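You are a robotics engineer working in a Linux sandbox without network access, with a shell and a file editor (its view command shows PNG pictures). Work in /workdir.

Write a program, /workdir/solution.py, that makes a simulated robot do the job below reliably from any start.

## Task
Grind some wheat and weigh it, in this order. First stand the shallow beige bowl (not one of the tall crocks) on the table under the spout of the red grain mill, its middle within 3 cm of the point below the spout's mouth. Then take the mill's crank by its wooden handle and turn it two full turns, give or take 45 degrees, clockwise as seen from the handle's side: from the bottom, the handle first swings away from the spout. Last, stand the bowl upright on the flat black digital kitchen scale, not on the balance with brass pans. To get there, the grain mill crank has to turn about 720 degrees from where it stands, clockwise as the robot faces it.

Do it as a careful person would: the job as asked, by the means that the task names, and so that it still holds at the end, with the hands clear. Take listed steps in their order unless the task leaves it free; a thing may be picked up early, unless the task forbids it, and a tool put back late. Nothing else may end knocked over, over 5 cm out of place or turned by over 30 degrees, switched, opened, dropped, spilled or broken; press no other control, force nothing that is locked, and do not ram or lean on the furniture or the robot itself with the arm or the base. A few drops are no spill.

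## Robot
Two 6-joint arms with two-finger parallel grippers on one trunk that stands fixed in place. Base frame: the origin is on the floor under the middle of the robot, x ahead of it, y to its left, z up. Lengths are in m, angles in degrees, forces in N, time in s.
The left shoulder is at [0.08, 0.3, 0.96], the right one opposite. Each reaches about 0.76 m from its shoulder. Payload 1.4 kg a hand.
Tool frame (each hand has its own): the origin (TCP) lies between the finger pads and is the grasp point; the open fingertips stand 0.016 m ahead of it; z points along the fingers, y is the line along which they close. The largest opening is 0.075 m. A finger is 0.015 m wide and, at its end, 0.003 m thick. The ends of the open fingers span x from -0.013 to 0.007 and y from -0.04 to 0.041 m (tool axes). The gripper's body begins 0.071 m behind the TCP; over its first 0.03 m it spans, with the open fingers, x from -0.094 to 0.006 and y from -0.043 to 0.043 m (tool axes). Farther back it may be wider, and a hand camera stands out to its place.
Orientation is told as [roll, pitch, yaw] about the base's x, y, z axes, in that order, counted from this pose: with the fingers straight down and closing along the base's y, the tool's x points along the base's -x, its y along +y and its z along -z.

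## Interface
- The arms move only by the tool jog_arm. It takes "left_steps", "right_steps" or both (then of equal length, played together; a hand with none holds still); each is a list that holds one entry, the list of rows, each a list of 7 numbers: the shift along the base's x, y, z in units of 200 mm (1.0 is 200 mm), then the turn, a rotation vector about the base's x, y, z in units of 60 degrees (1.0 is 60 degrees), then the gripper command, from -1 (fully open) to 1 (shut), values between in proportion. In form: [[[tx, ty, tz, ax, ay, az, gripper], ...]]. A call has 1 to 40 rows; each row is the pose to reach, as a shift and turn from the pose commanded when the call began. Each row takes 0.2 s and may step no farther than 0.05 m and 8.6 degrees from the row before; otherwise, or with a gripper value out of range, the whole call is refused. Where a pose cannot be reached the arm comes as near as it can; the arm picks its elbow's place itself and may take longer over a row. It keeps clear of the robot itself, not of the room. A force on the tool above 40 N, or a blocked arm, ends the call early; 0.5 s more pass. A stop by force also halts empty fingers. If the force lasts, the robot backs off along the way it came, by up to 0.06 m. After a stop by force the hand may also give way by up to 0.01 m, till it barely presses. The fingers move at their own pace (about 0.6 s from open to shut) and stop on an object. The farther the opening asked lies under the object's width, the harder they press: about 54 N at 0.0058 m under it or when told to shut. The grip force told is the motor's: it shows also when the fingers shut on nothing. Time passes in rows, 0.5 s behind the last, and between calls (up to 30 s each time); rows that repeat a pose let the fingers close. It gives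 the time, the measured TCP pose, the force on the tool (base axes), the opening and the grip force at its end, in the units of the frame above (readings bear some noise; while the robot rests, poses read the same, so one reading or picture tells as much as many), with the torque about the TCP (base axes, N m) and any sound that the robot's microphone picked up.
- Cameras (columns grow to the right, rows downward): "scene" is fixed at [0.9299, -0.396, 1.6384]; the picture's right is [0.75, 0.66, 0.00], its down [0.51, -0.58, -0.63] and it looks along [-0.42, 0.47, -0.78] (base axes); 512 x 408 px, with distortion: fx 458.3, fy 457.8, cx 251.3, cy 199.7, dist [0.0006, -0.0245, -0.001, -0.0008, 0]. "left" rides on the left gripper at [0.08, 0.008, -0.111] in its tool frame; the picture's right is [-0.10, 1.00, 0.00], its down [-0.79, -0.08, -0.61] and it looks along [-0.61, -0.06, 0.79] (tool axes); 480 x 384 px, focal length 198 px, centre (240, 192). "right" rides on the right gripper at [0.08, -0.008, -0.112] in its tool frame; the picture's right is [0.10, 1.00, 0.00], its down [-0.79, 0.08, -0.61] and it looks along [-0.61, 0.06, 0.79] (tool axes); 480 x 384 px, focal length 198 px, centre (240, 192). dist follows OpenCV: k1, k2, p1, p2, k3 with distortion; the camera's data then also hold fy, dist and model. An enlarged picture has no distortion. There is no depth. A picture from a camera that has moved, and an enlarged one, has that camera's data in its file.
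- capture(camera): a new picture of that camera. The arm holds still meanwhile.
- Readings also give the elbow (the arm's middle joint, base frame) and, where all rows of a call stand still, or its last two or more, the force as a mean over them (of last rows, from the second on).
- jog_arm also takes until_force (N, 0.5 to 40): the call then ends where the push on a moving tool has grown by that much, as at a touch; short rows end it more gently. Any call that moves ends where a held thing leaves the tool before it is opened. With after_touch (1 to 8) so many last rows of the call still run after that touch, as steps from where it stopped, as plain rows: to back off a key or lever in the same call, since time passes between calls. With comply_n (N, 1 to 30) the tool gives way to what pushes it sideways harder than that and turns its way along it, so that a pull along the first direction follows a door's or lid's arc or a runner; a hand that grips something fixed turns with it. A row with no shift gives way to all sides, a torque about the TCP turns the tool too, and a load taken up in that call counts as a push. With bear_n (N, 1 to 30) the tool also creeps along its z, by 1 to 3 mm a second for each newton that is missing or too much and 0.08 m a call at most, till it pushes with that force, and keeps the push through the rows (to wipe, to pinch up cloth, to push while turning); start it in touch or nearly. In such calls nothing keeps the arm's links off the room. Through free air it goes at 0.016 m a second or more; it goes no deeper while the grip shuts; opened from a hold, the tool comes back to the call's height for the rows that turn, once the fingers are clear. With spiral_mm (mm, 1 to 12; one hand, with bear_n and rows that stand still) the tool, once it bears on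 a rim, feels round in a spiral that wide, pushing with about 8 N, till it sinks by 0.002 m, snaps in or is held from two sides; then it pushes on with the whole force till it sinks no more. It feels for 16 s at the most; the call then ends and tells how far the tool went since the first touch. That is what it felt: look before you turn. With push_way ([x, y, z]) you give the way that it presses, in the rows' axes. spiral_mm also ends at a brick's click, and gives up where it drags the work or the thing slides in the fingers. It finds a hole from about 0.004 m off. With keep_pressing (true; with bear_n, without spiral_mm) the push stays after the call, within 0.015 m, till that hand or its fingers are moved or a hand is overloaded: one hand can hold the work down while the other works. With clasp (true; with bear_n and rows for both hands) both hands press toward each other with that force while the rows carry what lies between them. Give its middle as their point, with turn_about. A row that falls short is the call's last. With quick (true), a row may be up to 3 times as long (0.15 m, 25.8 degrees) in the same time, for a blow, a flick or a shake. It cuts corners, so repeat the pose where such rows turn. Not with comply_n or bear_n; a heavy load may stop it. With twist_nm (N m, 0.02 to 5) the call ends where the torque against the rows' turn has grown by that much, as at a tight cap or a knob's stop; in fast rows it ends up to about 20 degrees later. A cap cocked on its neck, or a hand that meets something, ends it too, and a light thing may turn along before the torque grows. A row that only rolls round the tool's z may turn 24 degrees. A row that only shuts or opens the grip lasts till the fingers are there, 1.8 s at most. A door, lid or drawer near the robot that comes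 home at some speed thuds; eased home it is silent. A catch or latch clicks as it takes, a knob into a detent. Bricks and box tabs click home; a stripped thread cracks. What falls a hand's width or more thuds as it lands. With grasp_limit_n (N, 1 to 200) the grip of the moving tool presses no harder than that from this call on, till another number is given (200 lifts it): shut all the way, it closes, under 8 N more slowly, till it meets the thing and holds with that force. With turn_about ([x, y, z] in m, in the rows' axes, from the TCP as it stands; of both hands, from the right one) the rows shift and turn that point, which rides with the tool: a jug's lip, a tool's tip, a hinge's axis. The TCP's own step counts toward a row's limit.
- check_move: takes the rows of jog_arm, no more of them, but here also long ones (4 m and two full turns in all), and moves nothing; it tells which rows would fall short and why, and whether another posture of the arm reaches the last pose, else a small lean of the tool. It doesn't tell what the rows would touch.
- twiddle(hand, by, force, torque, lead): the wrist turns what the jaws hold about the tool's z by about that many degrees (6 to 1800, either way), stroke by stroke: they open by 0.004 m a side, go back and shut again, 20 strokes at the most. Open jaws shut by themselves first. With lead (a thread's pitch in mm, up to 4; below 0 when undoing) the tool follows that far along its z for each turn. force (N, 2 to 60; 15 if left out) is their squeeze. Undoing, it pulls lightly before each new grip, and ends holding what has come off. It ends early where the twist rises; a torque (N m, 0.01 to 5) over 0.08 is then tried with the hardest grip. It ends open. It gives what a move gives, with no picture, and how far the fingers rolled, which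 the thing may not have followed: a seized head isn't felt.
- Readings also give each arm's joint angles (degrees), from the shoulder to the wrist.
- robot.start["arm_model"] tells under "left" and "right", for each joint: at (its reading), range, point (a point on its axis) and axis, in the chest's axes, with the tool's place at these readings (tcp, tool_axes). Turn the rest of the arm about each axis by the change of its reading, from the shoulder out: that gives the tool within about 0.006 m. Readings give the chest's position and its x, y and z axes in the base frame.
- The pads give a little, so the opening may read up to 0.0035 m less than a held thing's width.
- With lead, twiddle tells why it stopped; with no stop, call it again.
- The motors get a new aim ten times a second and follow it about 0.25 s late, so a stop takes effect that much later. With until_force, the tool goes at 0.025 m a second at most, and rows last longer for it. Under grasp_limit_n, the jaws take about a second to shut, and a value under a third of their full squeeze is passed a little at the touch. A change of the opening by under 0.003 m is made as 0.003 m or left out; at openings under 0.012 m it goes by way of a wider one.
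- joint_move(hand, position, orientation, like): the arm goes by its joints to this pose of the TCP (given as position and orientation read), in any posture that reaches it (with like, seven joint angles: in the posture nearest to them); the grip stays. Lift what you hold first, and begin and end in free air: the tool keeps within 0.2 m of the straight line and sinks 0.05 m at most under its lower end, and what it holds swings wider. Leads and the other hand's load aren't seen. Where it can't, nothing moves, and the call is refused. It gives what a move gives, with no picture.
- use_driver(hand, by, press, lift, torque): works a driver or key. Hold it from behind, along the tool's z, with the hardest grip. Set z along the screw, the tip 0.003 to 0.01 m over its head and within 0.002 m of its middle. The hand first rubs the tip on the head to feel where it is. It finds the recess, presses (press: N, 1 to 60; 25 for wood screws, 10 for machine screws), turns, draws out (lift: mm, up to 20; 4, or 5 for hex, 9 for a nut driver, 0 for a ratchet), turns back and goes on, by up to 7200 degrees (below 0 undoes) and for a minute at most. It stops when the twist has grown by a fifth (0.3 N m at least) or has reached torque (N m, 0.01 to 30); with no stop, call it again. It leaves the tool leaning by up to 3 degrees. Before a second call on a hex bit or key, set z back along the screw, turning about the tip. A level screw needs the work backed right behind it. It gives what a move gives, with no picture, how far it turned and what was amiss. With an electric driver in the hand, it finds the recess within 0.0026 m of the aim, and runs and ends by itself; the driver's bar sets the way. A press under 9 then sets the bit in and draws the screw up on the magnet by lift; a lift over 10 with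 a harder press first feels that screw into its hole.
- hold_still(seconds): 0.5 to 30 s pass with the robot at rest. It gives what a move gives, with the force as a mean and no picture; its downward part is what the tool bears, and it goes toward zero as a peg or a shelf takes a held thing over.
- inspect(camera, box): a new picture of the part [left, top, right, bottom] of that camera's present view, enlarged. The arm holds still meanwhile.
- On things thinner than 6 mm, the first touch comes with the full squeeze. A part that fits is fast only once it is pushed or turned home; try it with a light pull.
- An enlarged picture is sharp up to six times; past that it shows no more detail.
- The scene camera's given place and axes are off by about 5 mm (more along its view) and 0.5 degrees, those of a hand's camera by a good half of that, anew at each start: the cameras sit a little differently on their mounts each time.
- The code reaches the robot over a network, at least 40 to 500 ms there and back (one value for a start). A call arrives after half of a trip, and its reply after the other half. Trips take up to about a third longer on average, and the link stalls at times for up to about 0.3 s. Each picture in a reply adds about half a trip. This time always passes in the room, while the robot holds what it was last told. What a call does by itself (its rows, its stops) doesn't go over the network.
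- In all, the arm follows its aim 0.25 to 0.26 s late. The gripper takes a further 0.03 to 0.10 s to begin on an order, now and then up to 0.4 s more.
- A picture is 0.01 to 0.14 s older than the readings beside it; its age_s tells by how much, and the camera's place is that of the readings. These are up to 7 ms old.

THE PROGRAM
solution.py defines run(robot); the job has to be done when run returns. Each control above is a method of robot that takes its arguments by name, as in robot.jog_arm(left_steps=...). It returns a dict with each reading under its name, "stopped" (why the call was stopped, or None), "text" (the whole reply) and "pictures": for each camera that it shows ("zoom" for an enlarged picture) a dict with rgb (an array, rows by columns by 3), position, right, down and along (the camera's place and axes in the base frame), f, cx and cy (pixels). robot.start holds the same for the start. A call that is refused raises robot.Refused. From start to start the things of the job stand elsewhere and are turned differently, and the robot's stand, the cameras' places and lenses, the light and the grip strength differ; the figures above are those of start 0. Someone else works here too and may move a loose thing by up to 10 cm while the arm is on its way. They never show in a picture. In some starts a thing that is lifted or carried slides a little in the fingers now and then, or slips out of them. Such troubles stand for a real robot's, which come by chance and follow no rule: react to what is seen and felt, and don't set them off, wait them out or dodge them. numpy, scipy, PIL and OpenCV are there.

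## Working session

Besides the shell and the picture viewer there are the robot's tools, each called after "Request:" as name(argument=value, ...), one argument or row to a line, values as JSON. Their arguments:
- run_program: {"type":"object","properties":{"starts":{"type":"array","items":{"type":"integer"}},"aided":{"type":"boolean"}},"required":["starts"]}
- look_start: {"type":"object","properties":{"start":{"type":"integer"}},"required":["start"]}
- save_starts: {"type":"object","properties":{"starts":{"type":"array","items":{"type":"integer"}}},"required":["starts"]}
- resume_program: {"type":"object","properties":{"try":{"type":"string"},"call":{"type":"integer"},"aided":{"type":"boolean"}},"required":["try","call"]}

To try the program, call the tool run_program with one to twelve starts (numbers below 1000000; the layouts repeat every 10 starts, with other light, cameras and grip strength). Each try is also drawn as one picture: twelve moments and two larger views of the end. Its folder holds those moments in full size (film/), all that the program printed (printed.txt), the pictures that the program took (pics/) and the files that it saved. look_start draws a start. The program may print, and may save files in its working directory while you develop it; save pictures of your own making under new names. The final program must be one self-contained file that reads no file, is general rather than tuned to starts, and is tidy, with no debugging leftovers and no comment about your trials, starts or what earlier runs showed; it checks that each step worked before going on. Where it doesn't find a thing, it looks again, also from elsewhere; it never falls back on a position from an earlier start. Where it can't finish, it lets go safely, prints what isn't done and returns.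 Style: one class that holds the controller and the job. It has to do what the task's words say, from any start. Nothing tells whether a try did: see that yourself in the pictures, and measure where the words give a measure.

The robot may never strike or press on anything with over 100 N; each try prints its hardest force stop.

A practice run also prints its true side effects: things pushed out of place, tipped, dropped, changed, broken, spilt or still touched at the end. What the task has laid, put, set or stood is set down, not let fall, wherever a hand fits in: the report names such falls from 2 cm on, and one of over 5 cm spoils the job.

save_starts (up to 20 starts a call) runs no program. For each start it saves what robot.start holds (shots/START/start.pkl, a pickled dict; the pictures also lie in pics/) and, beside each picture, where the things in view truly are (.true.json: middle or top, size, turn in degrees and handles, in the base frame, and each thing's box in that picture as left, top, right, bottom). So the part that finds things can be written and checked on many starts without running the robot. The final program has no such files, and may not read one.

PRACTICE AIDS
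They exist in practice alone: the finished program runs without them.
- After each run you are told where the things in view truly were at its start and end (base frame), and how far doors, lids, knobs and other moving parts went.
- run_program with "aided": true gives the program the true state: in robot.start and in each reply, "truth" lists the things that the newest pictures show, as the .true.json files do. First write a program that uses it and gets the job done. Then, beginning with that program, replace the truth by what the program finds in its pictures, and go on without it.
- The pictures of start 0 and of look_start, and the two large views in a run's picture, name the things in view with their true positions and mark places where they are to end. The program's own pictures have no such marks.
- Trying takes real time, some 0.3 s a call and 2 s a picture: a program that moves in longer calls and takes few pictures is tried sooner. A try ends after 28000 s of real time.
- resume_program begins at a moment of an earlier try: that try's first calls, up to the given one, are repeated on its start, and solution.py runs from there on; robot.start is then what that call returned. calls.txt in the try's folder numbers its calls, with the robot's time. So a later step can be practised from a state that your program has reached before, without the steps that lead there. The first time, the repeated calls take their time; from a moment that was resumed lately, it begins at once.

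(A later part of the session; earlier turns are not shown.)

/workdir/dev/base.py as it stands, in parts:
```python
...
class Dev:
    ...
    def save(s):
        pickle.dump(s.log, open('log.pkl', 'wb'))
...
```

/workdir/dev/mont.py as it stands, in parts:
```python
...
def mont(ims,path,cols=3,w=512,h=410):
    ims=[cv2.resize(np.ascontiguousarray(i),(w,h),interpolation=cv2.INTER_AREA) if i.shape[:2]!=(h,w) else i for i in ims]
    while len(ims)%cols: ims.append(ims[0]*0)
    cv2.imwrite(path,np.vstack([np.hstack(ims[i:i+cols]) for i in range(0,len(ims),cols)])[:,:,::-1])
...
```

Request:
run_program(
  starts=[134,139,132,138,130,131,133,135,136,137],
)

```text
start 134: the program ran to its end; ended at 1032 s after 327 calls; force stops 0; side effects: none; picture: runs/042_start134/film.png
truly, at the start (base frame, m): flour bowl middle [0.904, -0.306, 0.871], turned -161.0 degrees; grain mill catching spot top [0.704, -0.159, 0.84], turned -135.0 degrees; grain mill crank middle [0.66, 0.061, 0.952], turned to -0.0 degrees (shut 0.0, open 360.0); kitchen scale pan top [0.543, -0.337, 0.858], turned 45.0 degrees; kitchen scale middle [0.556, -0.349, 0.849], turned 45.0 degrees; kitchen scale tare button middle [0.655, -0.371, 0.859], slid to -0.0 (shut 0.0, open 0.002)
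truly, at the end (base frame, m): flour bowl middle [0.538, -0.322, 0.889], turned 160.0 degrees; grain mill catching spot top [0.704, -0.159, 0.84], turned -135.0 degrees; grain mill crank middle [0.659, 0.059, 0.952], turned to 718.3 degrees (shut 0.0, open 360.0); kitchen scale pan top [0.543, -0.337, 0.858], turned 45.0 degrees; right balance tray middle [0.223, -0.796, 0.958], turned to 0.0 degrees (shut -12.0, open 12.0); balance beam middle [0.311, -0.707, 0.921], turned to -0.0 degrees (shut -9.0, open 9.0); half kilo weight middle [0.028, -0.792, 0.87], turned -135.0 degrees; left balance tray middle [0.399, -0.619, 0.958], turned to 0.0 degrees (shut -12.0, open 12.0); kitchen balance middle [0.311, -0.707, 0.92], turned -135.0 degrees; two hundred gram weight middle [-0.018, -0.838, 0.862], turned -135.0 degrees; two hundred gram weight middle [-0.057, -0.877, 0.862], turned -135.0 degrees
truly, parts that move: grain mill crank turns from 0 (shut) to 360 (open) degrees: -0 at the start, -0 to 718.3 on the way, 718.3 at the end; kitchen scale tare button slides from 0 (shut) to 2 (open) mm: -0 at the start, -0 to -0 on the way, -0 at the end; utensil drawer slides from 0 (shut) to 319 (open) mm: 0 at the start, 0 to 0 on the way, 0 at the end; left balance tray turns from -12 (shut) to 12 (open) degrees: 0 at the start, 0 to 0 on the way, 0 at the end; balance beam turns from -9 (shut) to 9 (open) degrees: -0 at the start, -0 to -0 on the way, -0 at the end; right balance tray turns from -12 (shut) to 12 (open) degrees: 0 at the start, 0 to 0 on the way, 0 at the end; soap drawer slides from 0 (shut) to 190 (open) mm: 0 at the start, 0 to 0 on the way, 0 at the end
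The wheat is ground and the bowl stands on the scale.

start 139: the program ran to its end; ended at 398 s after 159 calls; force stops 0; side effects: none; picture: runs/042_start139/film.png
truly, at the start (base frame, m): flour bowl middle [0.823, -0.273, 0.871], turned -8.0 degrees; grain mill catching spot top [0.739, -0.124, 0.84], turned -135.0 degrees; grain mill crank middle [0.696, 0.096, 0.952], turned to -0.0 degrees (shut 0.0, open 360.0); kitchen scale pan top [0.489, -0.305, 0.858], turned 45.0 degrees; kitchen scale middle [0.502, -0.318, 0.849], turned 45.0 degrees; kitchen scale tare button middle [0.602, -0.34, 0.859], slid to -0.0 (shut 0.0, open 0.002); left balance tray middle [0.435, -0.583, 0.958], turned to 0.0 degrees (shut -12.0, open 12.0); utensil drawer middle [0.631, -0.339, 0.712], slid to 0.0 (shut 0.0, open 0.319); kitchen balance middle [0.346, -0.672, 0.92], turned -135.0 degrees; balance beam middle [0.346, -0.672, 0.921], turned to -0.0 degrees (shut -9.0, open 9.0)
truly, at the end (base frame, m): flour bowl middle [0.484, -0.312, 0.889], turned -31.0 degrees; grain mill catching spot top [0.739, -0.124, 0.84], turned -135.0 degrees; grain mill crank middle [0.701, 0.101, 0.953], turned to 724.8 degrees (shut 0.0, open 360.0); kitchen scale pan top [0.489, -0.305, 0.858], turned 45.0 degrees; right balance tray middle [0.258, -0.76, 0.958], turned to 0.0 degrees (shut -12.0, open 12.0); half kilo weight middle [0.064, -0.757, 0.87], turned -135.0 degrees; balance beam middle [0.346, -0.672, 0.921], turned to -0.0 degrees (shut -9.0, open 9.0); two hundred gram weight middle [0.018, -0.803, 0.862], turned -135.0 degrees; left balance tray middle [0.435, -0.583, 0.958], turned to 0.0 degrees (shut -12.0, open 12.0); kitchen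 balance middle [0.346, -0.672, 0.92], turned -135.0 degrees; two hundred gram weight middle [-0.021, -0.841, 0.862], turned -135.0 degrees; hundred gram weight middle [-0.057, -0.877, 0.858], turned -135.0 degrees
truly, parts that move: grain mill crank turns from 0 (shut) to 360 (open) degrees: -0 at the start, -0 to 724.8 on the way, 724.8 at the end; kitchen scale tare button slides from 0 (shut) to 2 (open) mm: -0 at the start, -0 to -0 on the way, -0 at the end; left balance tray turns from -12 (shut) to 12 (open) degrees: 0 at the start, 0 to 0 on the way, 0 at the end; utensil drawer slides from 0 (shut) to 319 (open) mm: 0 at the start, 0 to 0 on the way, 0 at the end; balance beam turns from -9 (shut) to 9 (open) degrees: -0 at the start, -0 to -0 on the way, -0 at the end; right balance tray turns from -12 (shut) to 12 (open) degrees: 0 at the start, 0 to 0 on the way, 0 at the end; dial turns from 0 (shut) to 355 (open) degrees: 0 at the start, 0 to 0 on the way, 0 at the end; tool drawer slides from 0 (shut) to 319 (open) mm: 0 at the start, 0 to 0 on the way, 0 at the end
The wheat is ground and the bowl stands on the scale.

start 132: the program ran to its end; ended at 509 s after 202 calls; force stops 0; side effects: none; picture: runs/042_start132/film.png
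truly, at the start (base frame, m): flour bowl middle [0.762, -0.084, 0.871], turned -42.0 degrees; grain mill catching spot top [0.51, -0.015, 0.84], turned -90.0 degrees; grain mill crank middle [0.324, 0.11, 0.952], turned to -0.0 degrees (shut 0.0, open 360.0); kitchen scale pan top [0.593, -0.32, 0.858], turned 90.0 degrees; kitchen scale middle [0.611, -0.32, 0.849], turned 90.0 degrees; utensil drawer middle [0.586, -0.243, 0.712], slid to 0.0 (shut 0.0, open 0.319); kitchen scale tare button middle [0.697, -0.265, 0.859], slid to -0.0 (shut 0.0, open 0.002); left balance tray middle [0.62, -0.555, 0.958], turned to 0.0 degrees (shut -12.0, open 12.0); kitchen balance middle [0.62, -0.68, 0.92], turned -90.0 degrees; balance beam middle [0.62, -0.68, 0.921], turned to -0.0 degrees (shut -9.0, open 9.0); napkin drawer middle [0.743, 0.563, 0.77], slid to -0.0 (shut 0.0, open 0.319)
truly, at the end (base frame, m): flour bowl middle [0.584, -0.321, 0.889], turned -34.0 degrees; grain mill catching spot top [0.51, -0.015, 0.84], turned -90.0 degrees; grain mill crank middle [0.324, 0.111, 0.952], turned to 720.8 degrees (shut 0.0, open 360.0); kitchen scale pan top [0.593, -0.32, 0.858], turned 90.0 degrees
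truly, parts that move: grain mill crank turns from 0 (shut) to 360 (open) degrees: -0 at the start, -0 to 720.8 on the way, 720.8 at the end; utensil drawer slides from 0 (shut) to 319 (open) mm: 0 at the start, 0 to 0 on the way, 0 at the end; kitchen scale tare button slides from 0 (shut) to 2 (open) mm: -0 at the start, -0 to -0 on the way, -0 at the end; left balance tray turns from -12 (shut) to 12 (open) degrees: 0 at the start, 0 to 0 on the way, 0 at the end; balance beam turns from -9 (shut) to 9 (open) degrees: -0 at the start, -0 to -0 on the way, -0 at the end; napkin drawer slides from 0 (shut) to 319 (open) mm: -0 at the start, -0 to -0 on the way, -0 at the end; right balance tray turns from -12 (shut) to 12 (open) degrees: 0 at the start, 0 to 0 on the way, 0 at the end
The wheat is ground and the bowl stands on the scale.

start 138: the program ran to its end; ended at 544 s after 185 calls; force stops 0; side effects: none; picture: runs/042_start138/film.png
truly, at the start (base frame, m): flour bowl middle [0.767, 0.143, 0.871], turned 175.0 degrees; grain mill catching spot top [0.71, 0.185, 0.84], turned -90.0 degrees; grain mill crank middle [0.524, 0.31, 0.952], turned to -0.0 degrees (shut 0.0, open 360.0); kitchen scale pan top [0.648, -0.12, 0.858], turned 90.0 degrees; kitchen scale middle [0.666, -0.12, 0.849], turned 90.0 degrees; kitchen scale tare button middle [0.752, -0.065, 0.859], slid to -0.0 (shut 0.0, open 0.002); left balance tray middle [0.82, -0.355, 0.958], turned to 0.0 degrees (shut -12.0, open 12.0)
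truly, at the end (base frame, m): flour bowl middle [0.648, -0.107, 0.889], turned -162.0 degrees; grain mill catching spot top [0.71, 0.185, 0.84], turned -90.0 degrees; grain mill crank middle [0.524, 0.315, 0.952], turned to 723.3 degrees (shut 0.0, open 360.0); kitchen scale pan top [0.648, -0.12, 0.858], turned 90.0 degrees
truly, parts that move: grain mill crank turns from 0 (shut) to 360 (open) degrees: -0 at the start, -0 to 723.3 on the way, 723.3 at the end; kitchen scale tare button slides from 0 (shut) to 2 (open) mm: -0 at the start, -0 to -0 on the way, -0 at the end; left balance tray turns from -12 (shut) to 12 (open) degrees: 0 at the start, 0 to 0 on the way, 0 at the end; utensil drawer slides from 0 (shut) to 319 (open) mm: 0 at the start, 0 to 0 on the way, 0 at the end
The wheat is ground and the bowl stands on the scale.

start 130: the program ran to its end; ended at 403 s after 163 calls; force stops 0; side effects: none; picture: runs/042_start130/film.png
truly, at the start (base frame, m): flour bowl middle [0.735, 0.114, 0.871], turned 109.0 degrees; grain mill catching spot top [0.71, 0.185, 0.84], turned -90.0 degrees; grain mill crank middle [0.524, 0.31, 0.952], turned to -0.0 degrees (shut 0.0, open 360.0); kitchen scale pan top [0.676, -0.12, 0.858], turned 90.0 degrees; kitchen scale middle [0.694, -0.12, 0.849], turned 90.0 degrees; left balance tray middle [0.82, -0.355, 0.958], turned to 0.0 degrees (shut -12.0, open 12.0)
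truly, at the end (base frame, m): flour bowl middle [0.663, -0.112, 0.889], turned 124.0 degrees; grain mill catching spot top [0.71, 0.185, 0.84], turned -90.0 degrees; grain mill crank middle [0.524, 0.313, 0.952], turned to 721.9 degrees (shut 0.0, open 360.0); kitchen scale pan top [0.676, -0.12, 0.858], turned 90.0 degrees
truly, parts that move: grain mill crank turns from 0 (shut) to 360 (open) degrees: -0 at the start, -0 to 721.9 on the way, 721.9 at the end; left balance tray turns from -12 (shut) to 12 (open) degrees: 0 at the start, 0 to 0 on the way, 0 at the end; kitchen scale tare button slides from 0 (shut) to 2 (open) mm: -0 at the start, -0 to -0 on the way, -0 at the end; utensil drawer slides from 0 (shut) to 319 (open) mm: 0 at the start, 0 to 0 on the way, 0 at the end; balance beam turns from -9 (shut) to 9 (open) degrees: -0 at the start, -0 to -0 on the way, -0 at the end; right balance tray turns from -12 (shut) to 12 (open) degrees: 0 at the start, 0 to 0 on the way, 0 at the end
The wheat is ground and the bowl stands on the scale.

start 131: the program ran to its end; ended at 315 s after 135 calls; force stops 0; side effects: none; picture: runs/042_start131/film.png
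truly, at the start (base frame, m): flour bowl middle [0.669, 0.251, 0.871], turned -67.0 degrees; grain mill catching spot top [0.66, 0.335, 0.84], turned -90.0 degrees; grain mill crank middle [0.474, 0.46, 0.952], turned to -0.0 degrees (shut 0.0, open 360.0); kitchen scale pan top [0.615, 0.03, 0.858], turned 90.0 degrees; kitchen scale middle [0.633, 0.03, 0.849], turned 90.0 degrees; half kilo weight middle [0.63, -0.59, 0.87], turned -90.0 degrees; kitchen balance middle [0.77, -0.33, 0.92], turned -90.0 degrees; balance beam middle [0.77, -0.33, 0.921], turned to -0.0 degrees (shut -9.0, open 9.0); kitchen scale tare button middle [0.719, 0.085, 0.859], slid to -0.0 (shut 0.0, open 0.002); left balance tray middle [0.77, -0.205, 0.958], turned to 0.0 degrees (shut -12.0, open 12.0); utensil drawer middle [0.736, 0.107, 0.712], slid to 0.0 (shut 0.0, open 0.319); tool drawer middle [0.736, -0.53, 0.712], slid to 0.0 (shut 0.0, open 0.319)
truly, at the end (base frame, m): flour bowl middle [0.608, 0.036, 0.889], turned -54.0 degrees; grain mill catching spot top [0.66, 0.335, 0.84], turned -90.0 degrees; grain mill crank middle [0.474, 0.451, 0.953], turned to 714.1 degrees (shut 0.0, open 360.0); kitchen scale pan top [0.615, 0.03, 0.858], turned 90.0 degrees
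truly, parts that move: grain mill crank turns from 0 (shut) to 360 (open) degrees: -0 at the start, -0.2 to 714.2 on the way, 714.1 at the end; balance beam turns from -9 (shut) to 9 (open) degrees: -0 at the start, -0 to -0 on the way, -0 at the end; kitchen scale tare button slides from 0 (shut) to 2 (open) mm: -0 at the start, -0 to -0 on the way, -0 at the end; left balance tray turns from -12 (shut) to 12 (open) degrees: 0 at the start, 0 to 0 on the way, 0 at the end; utensil drawer slides from 0 (shut) to 319 (open) mm: 0 at the start, 0 to 0 on the way, 0 at the end; tool drawer slides from 0 (shut) to 319 (open) mm: 0 at the start, 0 to 0 on the way, 0 at the end
The wheat is ground and the bowl stands on the scale.

start 133: the program ran to its end; ended at 313 s after 121 calls; force stops 0; side effects: none; picture: runs/042_start133/film.png
truly, at the start (base frame, m): flour bowl middle [0.721, -0.156, 0.871], turned -167.0 degrees; grain mill catching spot top [0.704, -0.088, 0.84], turned -135.0 degrees; grain mill crank middle [0.66, 0.132, 0.952], turned to -0.0 degrees (shut 0.0, open 360.0); kitchen scale pan top [0.536, -0.273, 0.858], turned 45.0 degrees; kitchen scale middle [0.549, -0.286, 0.849], turned 45.0 degrees; kitchen scale tare button middle [0.648, -0.308, 0.859], slid to -0.0 (shut 0.0, open 0.002); left balance tray middle [0.4, -0.548, 0.958], turned to 0.0 degrees (shut -12.0, open 12.0); utensil drawer middle [0.596, -0.304, 0.712], slid to 0.0 (shut 0.0, open 0.319); kitchen balance middle [0.311, -0.636, 0.92], turned -135.0 degrees
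truly, at the end (base frame, m): flour bowl middle [0.537, -0.265, 0.889], turned 145.0 degrees; grain mill catching spot top [0.704, -0.088, 0.84], turned -135.0 degrees; grain mill crank middle [0.657, 0.128, 0.952], turned to 716.5 degrees (shut 0.0, open 360.0); kitchen scale pan top [0.536, -0.273, 0.858], turned 45.0 degrees; right balance tray middle [0.223, -0.725, 0.958], turned to 0.0 degrees (shut -12.0, open 12.0); half kilo weight middle [0.028, -0.721, 0.87], turned -135.0 degrees; balance beam middle [0.311, -0.636, 0.921], turned to -0.0 degrees (shut -9.0, open 9.0); kitchen balance middle [0.311, -0.636, 0.92], turned -135.0 degrees; two hundred gram weight middle [-0.018, -0.767, 0.862], turned -135.0 degrees; left balance tray middle [0.4, -0.548, 0.958], turned to 0.0 degrees (shut -12.0, open 12.0); two hundred gram weight middle [-0.057, -0.806, 0.862], turned -135.0 degrees; hundred gram weight middle [-0.092, -0.841, 0.858], turned -135.0 degrees; tool drawer middle [0.146, -0.754, 0.712], slid to 0.0 (shut 0.0, open 0.319)
truly, parts that move: grain mill crank turns from 0 (shut) to 360 (open) degrees: -0 at the start, -0 to 716.5 on the way, 716.5 at the end; kitchen scale tare button slides from 0 (shut) to 2 (open) mm: -0 at the start, -0 to -0 on the way, -0 at the end; left balance tray turns from -12 (shut) to 12 (open) degrees: 0 at the start, 0 to 0 on the way, 0 at the end; utensil drawer slides from 0 (shut) to 319 (open) mm: 0 at the start, 0 to 0 on the way, 0 at the end; balance beam turns from -9 (shut) to 9 (open) degrees: -0 at the start, -0 to -0 on the way, -0 at the end; tool drawer slides from 0 (shut) to 319 (open) mm: 0 at the start, 0 to 0 on the way, 0 at the end; dial turns from 0 (shut) to 355 (open) degrees: 0 at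 the start, 0 to 0 on the way, 0 at the end; right balance tray turns from -12 (shut) to 12 (open) degrees: 0 at the start, 0 to 0 on the way, 0 at the end
The wheat is ground and the bowl stands on the scale.

start 135: the program ran to its end; ended at 365 s after 123 calls; force stops 0; side effects: none; picture: runs/042_start135/film.png
truly, at the start (base frame, m): flour bowl middle [0.728, -0.472, 0.871], turned -109.0 degrees; grain mill catching spot top [0.562, -0.301, 0.84], turned -135.0 degrees; grain mill crank middle [0.519, -0.081, 0.952], turned to -0.0 degrees (shut 0.0, open 360.0); kitchen scale pan top [0.406, -0.576, 0.858], turned 45.0 degrees; left balance tray middle [0.258, -0.76, 0.958], turned to 0.0 degrees (shut -12.0, open 12.0); kitchen scale middle [0.419, -0.588, 0.849], turned 45.0 degrees; kitchen balance middle [0.17, -0.849, 0.92], turned -135.0 degrees; utensil drawer middle [0.455, -0.516, 0.712], slid to 0.0 (shut 0.0, open 0.319); kitchen scale tare button middle [0.518, -0.61, 0.859], slid to -0.0 (shut 0.0, open 0.002)
truly, at the end (base frame, m): flour bowl middle [0.405, -0.569, 0.889], turned -140.0 degrees; grain mill catching spot top [0.562, -0.301, 0.84], turned -135.0 degrees; grain mill crank middle [0.52, -0.079, 0.952], turned to 721.2 degrees (shut 0.0, open 360.0); kitchen scale pan top [0.406, -0.576, 0.858], turned 45.0 degrees; left balance tray middle [0.258, -0.76, 0.958], turned to 0.0 degrees (shut -12.0, open 12.0); balance beam middle [0.17, -0.848, 0.921], turned to -0.0 degrees (shut -9.0, open 9.0); soap drawer middle [0.086, 0.751, 0.752], slid to 0.0 (shut 0.0, open 0.19); kitchen balance middle [0.17, -0.849, 0.92], turned -135.0 degrees; kitchen scale middle [0.419, -0.588, 0.849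], turned 45.0 degrees; right balance tray middle [0.081, -0.937, 0.958], turned to 0.0 degrees (shut -12.0, open 12.0)
truly, parts that move: grain mill crank turns from 0 (shut) to 360 (open) degrees: -0 at the start, -0 to 721.2 on the way, 721.2 at the end; left balance tray turns from -12 (shut) to 12 (open) degrees: 0 at the start, 0 to 0 on the way, 0 at the end; utensil drawer slides from 0 (shut) to 319 (open) mm: 0 at the start, 0 to 0 on the way, 0 at the end; kitchen scale tare button slides from 0 (shut) to 2 (open) mm: -0 at the start, -0 to -0 on the way, -0 at the end; soap drawer slides from 0 (shut) to 190 (open) mm: 0 at the start, 0 to 0 on the way, 0 at the end; coffee mill crank turns from 0 (shut) to 360 (open) degrees: 0 at the start, 0 to 0 on the way, 0 at the end; balance beam turns from -9 (shut) to 9 (open) degrees: -0 at the start, -0 to -0 on the way, -0 at the end; right balance tray turns from -12 (shut) to 12 (open) degrees: 0 at the start, 0 to 0 on the way, 0 at the end
The wheat is ground and the bowl stands on the scale.

start 136: the program ran to its end; ended at 347 s after 139 calls; force stops 0; side effects: none; picture: runs/042_start136/film.png
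truly, at the start (base frame, m): flour bowl middle [0.764, -0.38, 0.871], turned -117.0 degrees; grain mill catching spot top [0.704, -0.159, 0.84], turned -135.0 degrees; grain mill crank middle [0.66, 0.061, 0.952], turned to -0.0 degrees (shut 0.0, open 360.0); kitchen scale pan top [0.522, -0.409, 0.858], turned 45.0 degrees; left balance tray middle [0.399, -0.619, 0.958], turned to 0.0 degrees (shut -12.0, open 12.0); balance beam middle [0.311, -0.707, 0.921], turned to -0.0 degrees (shut -9.0, open 9.0); kitchen balance middle [0.311, -0.707, 0.92], turned -135.0 degrees; right balance tray middle [0.223, -0.796, 0.958], turned to 0.0 degrees (shut -12.0, open 12.0); kitchen scale middle [0.534, -0.422, 0.849], turned 45.0 degrees; kitchen scale tare button middle [0.634, -0.443, 0.859], slid to -0.0 (shut 0.0, open 0.002)
truly, at the end (base frame, m): flour bowl middle [0.515, -0.407, 0.889], turned 171.0 degrees; grain mill catching spot top [0.704, -0.159, 0.84], turned -135.0 degrees; grain mill crank middle [0.661, 0.062, 0.952], turned to 720.9 degrees (shut 0.0, open 360.0); kitchen scale pan top [0.522, -0.409, 0.858], turned 45.0 degrees; right balance tray middle [0.223, -0.796, 0.958], turned to 0.0 degrees (shut -12.0, open 12.0); balance beam middle [0.311, -0.707, 0.921], turned to -0.0 degrees (shut -9.0, open 9.0); left balance tray middle [0.399, -0.619, 0.958], turned to 0.0 degrees (shut -12.0, open 12.0); half kilo weight middle [0.028, -0.792, 0.87], turned -135.0 degrees; kitchen balance middle [0.311, -0.707, 0.92], turned -135.0 degrees; two hundred gram weight middle [-0.018, -0.838, 0.862], turned -135.0 degrees; two hundred gram weight middle [-0.057, -0.877, 0.862], turned -135.0 degrees
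truly, parts that move: grain mill crank turns from 0 (shut) to 360 (open) degrees: -0 at the start, -0 to 720.9 on the way, 720.9 at the end; left balance tray turns from -12 (shut) to 12 (open) degrees: 0 at the start, 0 to 0 on the way, 0 at the end; balance beam turns from -9 (shut) to 9 (open) degrees: -0 at the start, -0 to -0 on the way, -0 at the end; right balance tray turns from -12 (shut) to 12 (open) degrees: 0 at the start, 0 to 0 on the way, 0 at the end; kitchen scale tare button slides from 0 (shut) to 2 (open) mm: -0 at the start, -0 to -0 on the way, -0 at the end; utensil drawer slides from 0 (shut) to 319 (open) mm: 0 at the start, 0 to 0 on the way, 0 at the end
The wheat is ground and the bowl stands on the scale.

start 137: the program ran to its end; ended at 361 s after 150 calls; force stops 0; side effects: none; picture: runs/042_start137/film.png
truly, at the start (base frame, m): flour bowl middle [0.754, -0.372, 0.871], turned -147.0 degrees; grain mill catching spot top [0.668, -0.194, 0.84], turned -135.0 degrees; grain mill crank middle [0.625, 0.026, 0.952], turned to -0.0 degrees (shut 0.0, open 360.0); kitchen scale pan top [0.434, -0.392, 0.858], turned 45.0 degrees; kitchen scale middle [0.447, -0.404, 0.849], turned 45.0 degrees; kitchen scale tare button middle [0.547, -0.426, 0.859], slid to -0.0 (shut 0.0, open 0.002); utensil drawer middle [0.561, -0.41, 0.712], slid to 0.0 (shut 0.0, open 0.319); left balance tray middle [0.364, -0.654, 0.958], turned to 0.0 degrees (shut -12.0, open 12.0)
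truly, at the end (base frame, m): flour bowl middle [0.438, -0.383, 0.889], turned -177.0 degrees; grain mill catching spot top [0.668, -0.194, 0.84], turned -135.0 degrees; grain mill crank middle [0.627, 0.028, 0.952], turned to 722.1 degrees (shut 0.0, open 360.0); kitchen scale pan top [0.434, -0.392, 0.858], turned 45.0 degrees; left balance tray middle [0.364, -0.654, 0.958], turned to 0.0 degrees (shut -12.0, open 12.0); balance beam middle [0.276, -0.742, 0.921], turned to -0.0 degrees (shut -9.0, open 9.0); right balance tray middle [0.187, -0.831, 0.958], turned to 0.0 degrees (shut -12.0, open 12.0); kitchen balance middle [0.276, -0.742, 0.92], turned -135.0 degrees; half kilo weight middle [-0.007, -0.827, 0.87], turned -135.0 degrees; two hundred gram weight middle [-0.053, -0.873, 0.862], turned -135.0 degrees
truly, parts that move: grain mill crank turns from 0 (shut) to 360 (open) degrees: -0 at the start, -0 to 722.1 on the way, 722.1 at the end; kitchen scale tare button slides from 0 (shut) to 2 (open) mm: -0 at the start, -0 to -0 on the way, -0 at the end; utensil drawer slides from 0 (shut) to 319 (open) mm: 0 at the start, 0 to 0 on the way, 0 at the end; left balance tray turns from -12 (shut) to 12 (open) degrees: 0 at the start, 0 to 0 on the way, 0 at the end; balance beam turns from -9 (shut) to 9 (open) degrees: -0 at the start, -0 to -0 on the way, -0 at the end; right balance tray turns from -12 (shut) to 12 (open) degrees: 0 at the start, 0 to 0 on the way, 0 at the end
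The wheat is ground and the bowl stands on the scale.
```

```bash
cd /workdir/dev; export OMP_NUM_THREADS=1; python spout2.py $(for s in 134 139 132 138 130 131 133 135 136 137; do echo 042_start$s; done)
```

```text
042_start134 camera offset mm [-11.  -4.] mill goal seen-true mm [12.  1.]
   to spout mm: 000:248 001:248 002:248 003:248 017:248 057:45 064:78 070:78 076:78 092:8 100:6 106:6 125:6 140:6 154:6 166:6 176:6 193:265
042_start139 camera offset mm [4. 4.] mill goal seen-true mm [-2. -7.]
   to spout mm: 000:171 001:171 002:171 003:171 014:171 044:23 057:10 067:15 074:16 092:15 107:14 123:14 139:6 152:8 163:7 180:357 183:318 191:318
042_start132 camera offset mm [ 5. -7.] mill goal seen-true mm [-1.  5.]
   to spout mm: 000:261 001:261 002:261 003:261 014:261 033:14 043:3 053:6 062:7 079:6 098:6 113:6 129:6 146:6 163:6 180:6 195:6 208:6 219:363 222:359 228:371 231:361 237:367
042_start138 camera offset mm [ 1. -4.] mill goal seen-true mm [2. 2.]
   to spout mm: 000:71 001:71 002:71 003:71 015:76 025:78 035:78 054:9 065:11 072:11 091:11 107:11 122:11 138:11 151:11 155:9 167:27 174:26 194:175 201:175 211:294 214:303 223:299
042_start130 camera offset mm [ -0. -10.] mill goal seen-true mm [ 1. 10.]
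   to spout mm: 000:75 001:75 002:75 003:75 014:75 035:6 047:9 055:9 074:9 092:9 108:9 125:9 137:9 143:9 165:131 172:131 184:293 187:304 195:302
042_start131 camera offset mm [2. 0.] mill goal seen-true mm [-0. -2.]
   to spout mm: 000:84 001:85 002:85 003:84 014:85 031:18 042:4 052:9 059:9 076:9 094:9 110:9 127:9 138:9 144:9 154:288 157:301 165:303
042_start133 camera offset mm [ 1. -9.] mill goal seen-true mm [-0.  8.]
   to spout mm: 000:70 001:70 002:70 003:70 014:70 030:3 040:6 048:6 065:6 083:6 099:6 112:6 124:6 138:214 141:243 149:244
042_start135 camera offset mm [-1. -3.] mill goal seen-true mm [1. 3.]
   to spout mm: 000:238 001:238 002:238 003:238 017:239 037:8 046:12 054:12 074:12 092:12 111:12 124:12 135:12 146:292 149:312 154:311
042_start136 camera offset mm [11.  4.] mill goal seen-true mm [-7. -3.]
   to spout mm: 000:229 001:229 002:229 003:229 018:229 042:8 053:2 063:2 070:2 085:2 101:2 116:2 130:2 141:2 158:343 161:316 168:313
042_start137 camera offset mm [-1.  7.] mill goal seen-true mm [ 2. -8.]
   to spout mm: 000:198 001:198 002:198 003:198 014:197 034:5 044:11 053:11 073:11 091:11 107:11 120:11 132:11 146:288 149:305 156:305 162:305 172:273 175:297 182:298
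```

View /workdir/runs/042_start134/film.png

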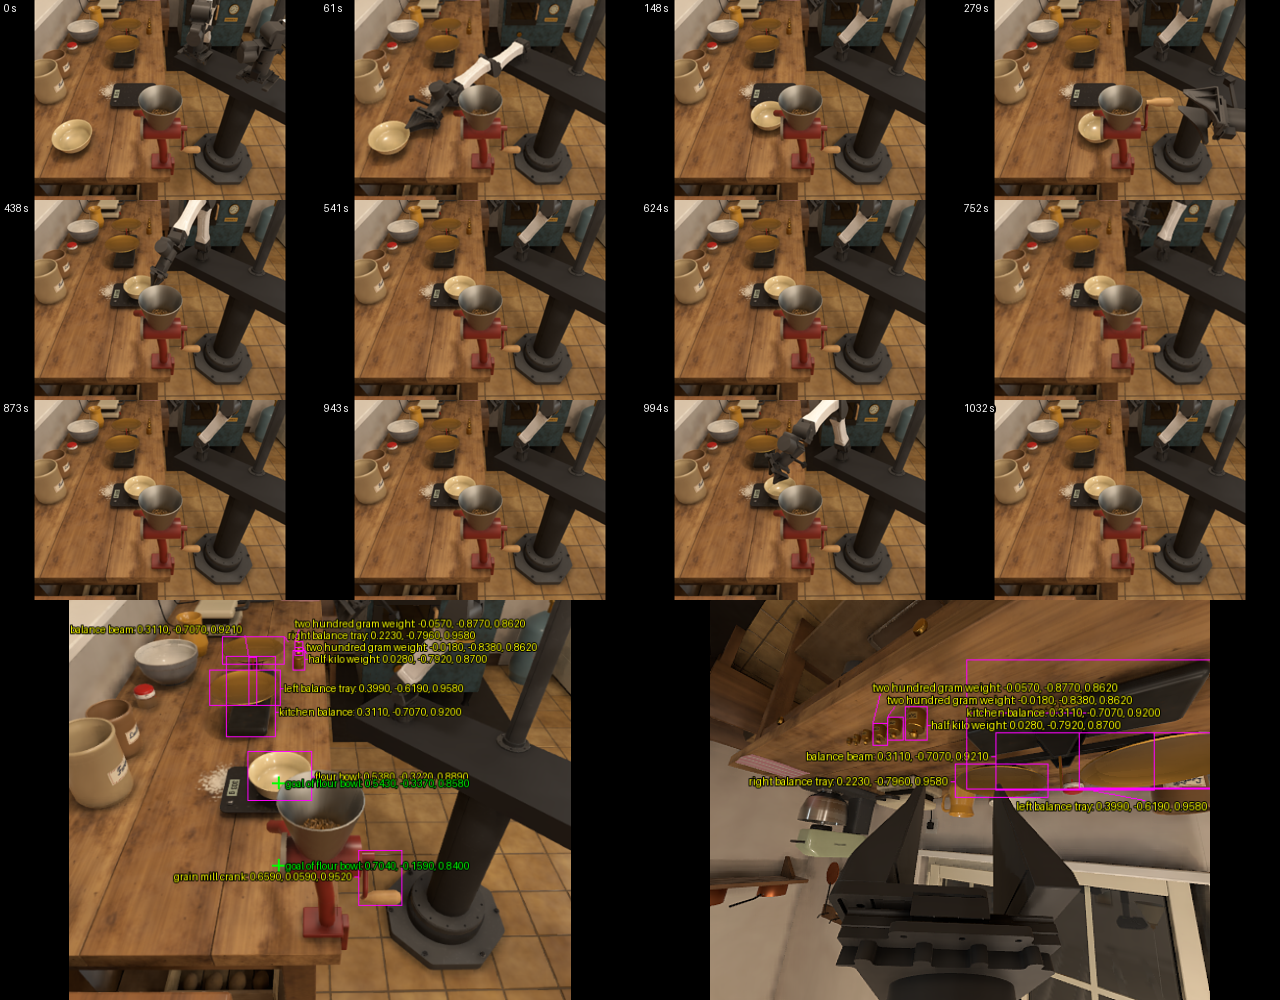

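```bash
cd /workdir/dev; cat replay.py | head -40; cat spout2.py; ls ../runs/042_start134/pics | grep png | tr '\n' ' '; echo; awk '{printf "%s %s %s;", $1,$2,substr($4,1,1)}' ../runs/042_start134/calls.txt | cut -c1800-
```

```text
# rebuild the job's state at a logged picture
import sys,pickle,types,time
from sol import *
from mont import mont
np.set_printoptions(suppress=True,linewidth=200,precision=3)
MM=np.array([1e3]*3+[1/DEG]*4)
_c={}
def log(run):
    if run not in _c: _c[run]=pickle.load(open(f'/workdir/runs/{run}/log.pkl','rb'))
    return _c[run]
def at(run,k):
    e=log(run)[k];j=GrindAndWeigh(types.SimpleNamespace(start=e['reading']));j.things=dict(e['things']);j.error=dict(e['error']);j.opening=dict(e['opening']);j.crank_angle=e['crank']
    p=j.prepared(e['pic']);cam=e['camera']
    if cam!='scene': p['gripper']=j.gripper_mask(p,cam,j.whereabouts(cam))
    return j,p,e
def draw(j,p,im,name,T,col,S=1,ang=0):
    pts,px,n,m,share=j.outline(p,name,T,ang)
    if len(px)==0: return
    d,st=j.find_edges(p,px,n,2)
    for u,ok in zip(px,(abs(d)<1.3)&(st>0.045)): cv2.circle(im,tuple(((u+0.5)*S-0.5).round().astype(int)),1,col if ok or col!=(0,255,0) else (255,0,255),-1)
def show(run,k,S=2,refit=False,name=None):
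    j,p,e=at(run,k);im=cv2.resize(p['rgb'],None,fx=S,fy=S,interpolation=cv2.INTER_CUBIC)
    if 'gripper' in p: im[cv2.resize(cv2.morphologyEx(p['gripper'],cv2.MORPH_GRADIENT,np.ones((2,2))),None,fx=S,fy=S)>.5]=(255,255,0)
    if 'fit' in e or name:
        if refit: name=name or e['fit'][0];m,st=j.measure(p,name,float(__import__("os").environ["REFIT"]));print(run,k,name,round(m,2),(st*MM).round(1))
        else: name,m,st=e['fit']
        draw(j,p,im,name,j.things[name],(0,128,255),S,j.crank_angle);draw(j,p,im,name,stepped(j.things[name],st,p['position']),(0,255,0),S,j.crank_angle+st[6])
    for n,T in e.get('found',{}).items(): draw(j,p,im,n,T,(0,255,0),S,j.crank_angle)
    cv2.putText(im,f'{run} {k}',(5,25),0,.8,(255,255,255),2);return im
if __name__=='__main__':
    items=[(r,k) for r,ks in zip(sys.argv[1::2],sys.argv[2::2]) for k in eval(ks)]
    import os
    ims=[show(r,k,refit='REFIT' in os.environ) for r,k in items];n=2 if len(ims)<=4 else 3;w=900 if n==2 else 640
    mont(ims,'../pics/mont.png',n,w,w*4//5)
# usage: spout2.py RUN : bowl (on the table) against the true goal, camera error taken from the bowl's true start
import sys,glob,json,pickle,types
from PIL import Image
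from sol import *
np.set_printoptions(suppress=True,precision=3)
def load(f):
    d=json.load(open(f[:-4]+'.json'))
    p={k:(np.array(v) if isinstance(v,list) else v) for k,v in d.items()};p['rgb']=np.array(Image.open(f).convert('RGB'));return p
def go(run,verbose):
    s=int(run.split('start')[1]);lay=s%10;true={}
    for k in range(lay,80,10):
        for n in ('scene','left','right'):
            for t in json.load(open(f'/workdir/shots/{k}/pics/000_{n}.true.json'))['things']: true.setdefault(t['name'],t)
    goal=np.array(true['grain mill catching spot']['top'][:2]);b0=np.array(true['flour bowl']['centre'][:2])
    j=GrindAndWeigh(types.SimpleNamespace(start=pickle.load(open(f'/workdir/shots/{lay}/start.pkl','rb'))))
    j.hidden=lambda p,pts,px: np.zeros(len(pts),bool)
    files=sorted(glob.glob(f'/workdir/runs/{run}/pics/*_scene.png'));seen=[]
    for f in files:
        p=j.prepared(load(f))
        if 'mill' not in j.things and not j.locate(p,'mill'): continue
        p['position']=p['position']+j.scene_shift
        if j.spot(p,'bowl'): seen.append((f.split('/')[-1][:3],j.things['bowl'][:3,3].copy()))
        ok=j.spot(p,'scale')
        if verbose: print(f[-13:-10],'bowl',j.things['bowl'][:3,3],'scale',ok and j.things['scale'][:3,3])
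    off=b0-seen[0][1][:2]
    print(run,'camera offset mm',(off*1e3).round(0),'mill goal seen-true mm',((j.place('mill')[:2]-goal)*1e3).round(0))
    print('   to spout mm:',' '.join(f'{n}:{1e3*np.linalg.norm(b[:2]+off-goal):.0f}' for n,b in seen))
for r in sys.argv[1:]: go(r.rstrip('v'),r.endswith('v'))
000_left.png 000_right.png 000_scene.png 001_scene.png 002_scene.png 003_scene.png 017_scene.png 018_right.png 025_right.png 057_scene.png 064_scene.png 070_scene.png 076_scene.png 077_right.png 092_scene.png 100_scene.png 106_scene.png 107_left.png 120_left.png 125_scene.png 126_left.png 136_left.png 140_scene.png 141_left.png 151_left.png 154_scene.png 155_left.png 165_left.png 166_scene.png 176_scene.png 177_right.png 193_scene.png 196_scene.png 202_scene.png 203_scene.png 207_left.png 215_right.png 219_scene.png 220_right.png 221_right.png 226_scene.png 227_scene.png 231_left.png 239_right.png 242_scene.png 243_right.png 244_right.png 249_scene.png 250_scene.png 254_left.png 262_right.png 265_scene.png 266_right.png 267_right.png 272_scene.png 273_scene.png 277_left.png 285_right.png 288_scene.png 289_right.png 290_right.png 295_scene.png 296_scene.png 300_left.png 308_right.png 311_scene.png 312_right.png 313_right.png 318_scene.png 319_scene.png 323_left.png 332_scene.png 333_right.png 334_right.png 339_scene.png 340_scene.png 344_left.png 353_scene.png 354_right.png 355_right.png 360_scene.png 361_scene.png 365_left.png 
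32.7 c;164 436.4 j;165 437.4 j;166 437.6 c;167 439.1 j;168 441.7 j;169 447.4 j;170 453.0 j;171 457.8 j;172 458.0 c;173 459.4 c;174 466.0 j;175 471.6 j;176 475.1 j;177 475.4 c;178 482.0 j;179 487.7 j;180 491.2 j;181 496.8 j;182 502.3 j;183 506.1 j;184 506.4 c;185 513.4 j;186 518.7 j;187 519.0 c;188 520.1 c;189 520.9 c;190 527.0 j;191 532.5 j;192 538.1 j;193 540.8 j;194 541.1 c;195 542.4 c;196 549.0 j;197 554.5 j;198 558.1 j;199 558.4 c;200 564.7 j;201 570.4 j;202 573.9 j;203 579.6 j;204 585.2 j;205 589.0 j;206 589.3 c;207 596.5 j;208 601.9 j;209 602.2 c;210 603.2 c;211 604.1 c;212 610.3 j;213 615.8 j;214 621.4 j;215 623.8 j;216 624.0 c;217 625.6 c;218 632.6 j;219 638.2 j;220 641.8 j;221 642.1 c;222 648.4 j;223 654.0 j;224 657.6 j;225 663.1 j;226 668.7 j;227 672.5 j;228 672.8 c;229 679.7 j;230 684.9 j;231 685.1 c;232 686.4 c;233 687.1 c;234 693.4 j;235 699.0 j;236 704.5 j;237 707.3 j;238 707.5 c;239 708.9 c;240 715.5 j;241 721.1 j;242 724.6 j;243 725.0 c;244 731.3 j;245 736.9 j;246 740.5 j;247 746.1 j;248 751.7 j;249 755.5 j;250 755.8 c;251 763.1 j;252 768.3 j;253 768.6 c;254 769.7 c;255 770.5 c;256 776.8 j;257 782.5 j;258 788.3 j;259 790.4 j;260 790.8 c;261 792.2 c;262 799.0 j;263 804.6 j;264 808.2 j;265 808.5 c;266 814.6 j;267 820.1 j;268 823.7 j;269 829.3 j;270 835.0 j;271 838.8 j;272 839.0 c;273 845.6 j;274 851.0 j;275 851.3 c;276 852.0 c;277 852.6 c;278 858.5 j;279 864.1 j;280 869.7 j;281 872.3 j;282 872.6 c;283 873.6 c;284 879.7 j;285 885.2 j;286 888.8 j;287 889.0 c;288 895.7 j;289 901.3 j;290 904.8 j;291 910.5 j;292 916.1 j;293 921.6 j;294 922.8 j;295 923.1 c;296 923.8 c;297 924.5 c;298 930.4 j;299 936.0 j;300 941.5 j;301 942.5 j;302 942.7 c;303 943.6 c;304 949.8 j;305 955.4 j;306 959.0 j;307 959.2 c;308 966.1 j;309 971.7 j;310 975.4 j;311 981.0 j;312 986.6 j;313 992.1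 j;314 993.9 j;315 994.2 c;316 995.0 c;317 995.6 c;318 1001.8 j;319 1007.4 j;320 1012.9 j;321 1014.3 j;322 1014.6 c;323 1015.7 c;324 1022.1 j;325 1027.7 j;326 1031.3 j;327 1031.5 c;
```

```bash
cd /workdir/dev; python - <<'EOF'
from PIL import Image
fs=['176_scene','193_scene','202_scene','207_left','215_right','219_scene','220_right','323_left','333_right']
M=Image.new('RGB',(1536,1224))
for i,f in enumerate(fs):
    im=Image.open(f'../runs/042_start134/pics/{f}.png').convert('RGB')
    if 'scene' in f: im=im.crop((120,110,376,314))
    M.paste(im.resize((512,408),Image.BICUBIC),(i%3*512,i//3*408))
M.save('../pics/mont.png')
EOF
```

```text
(no output)
```

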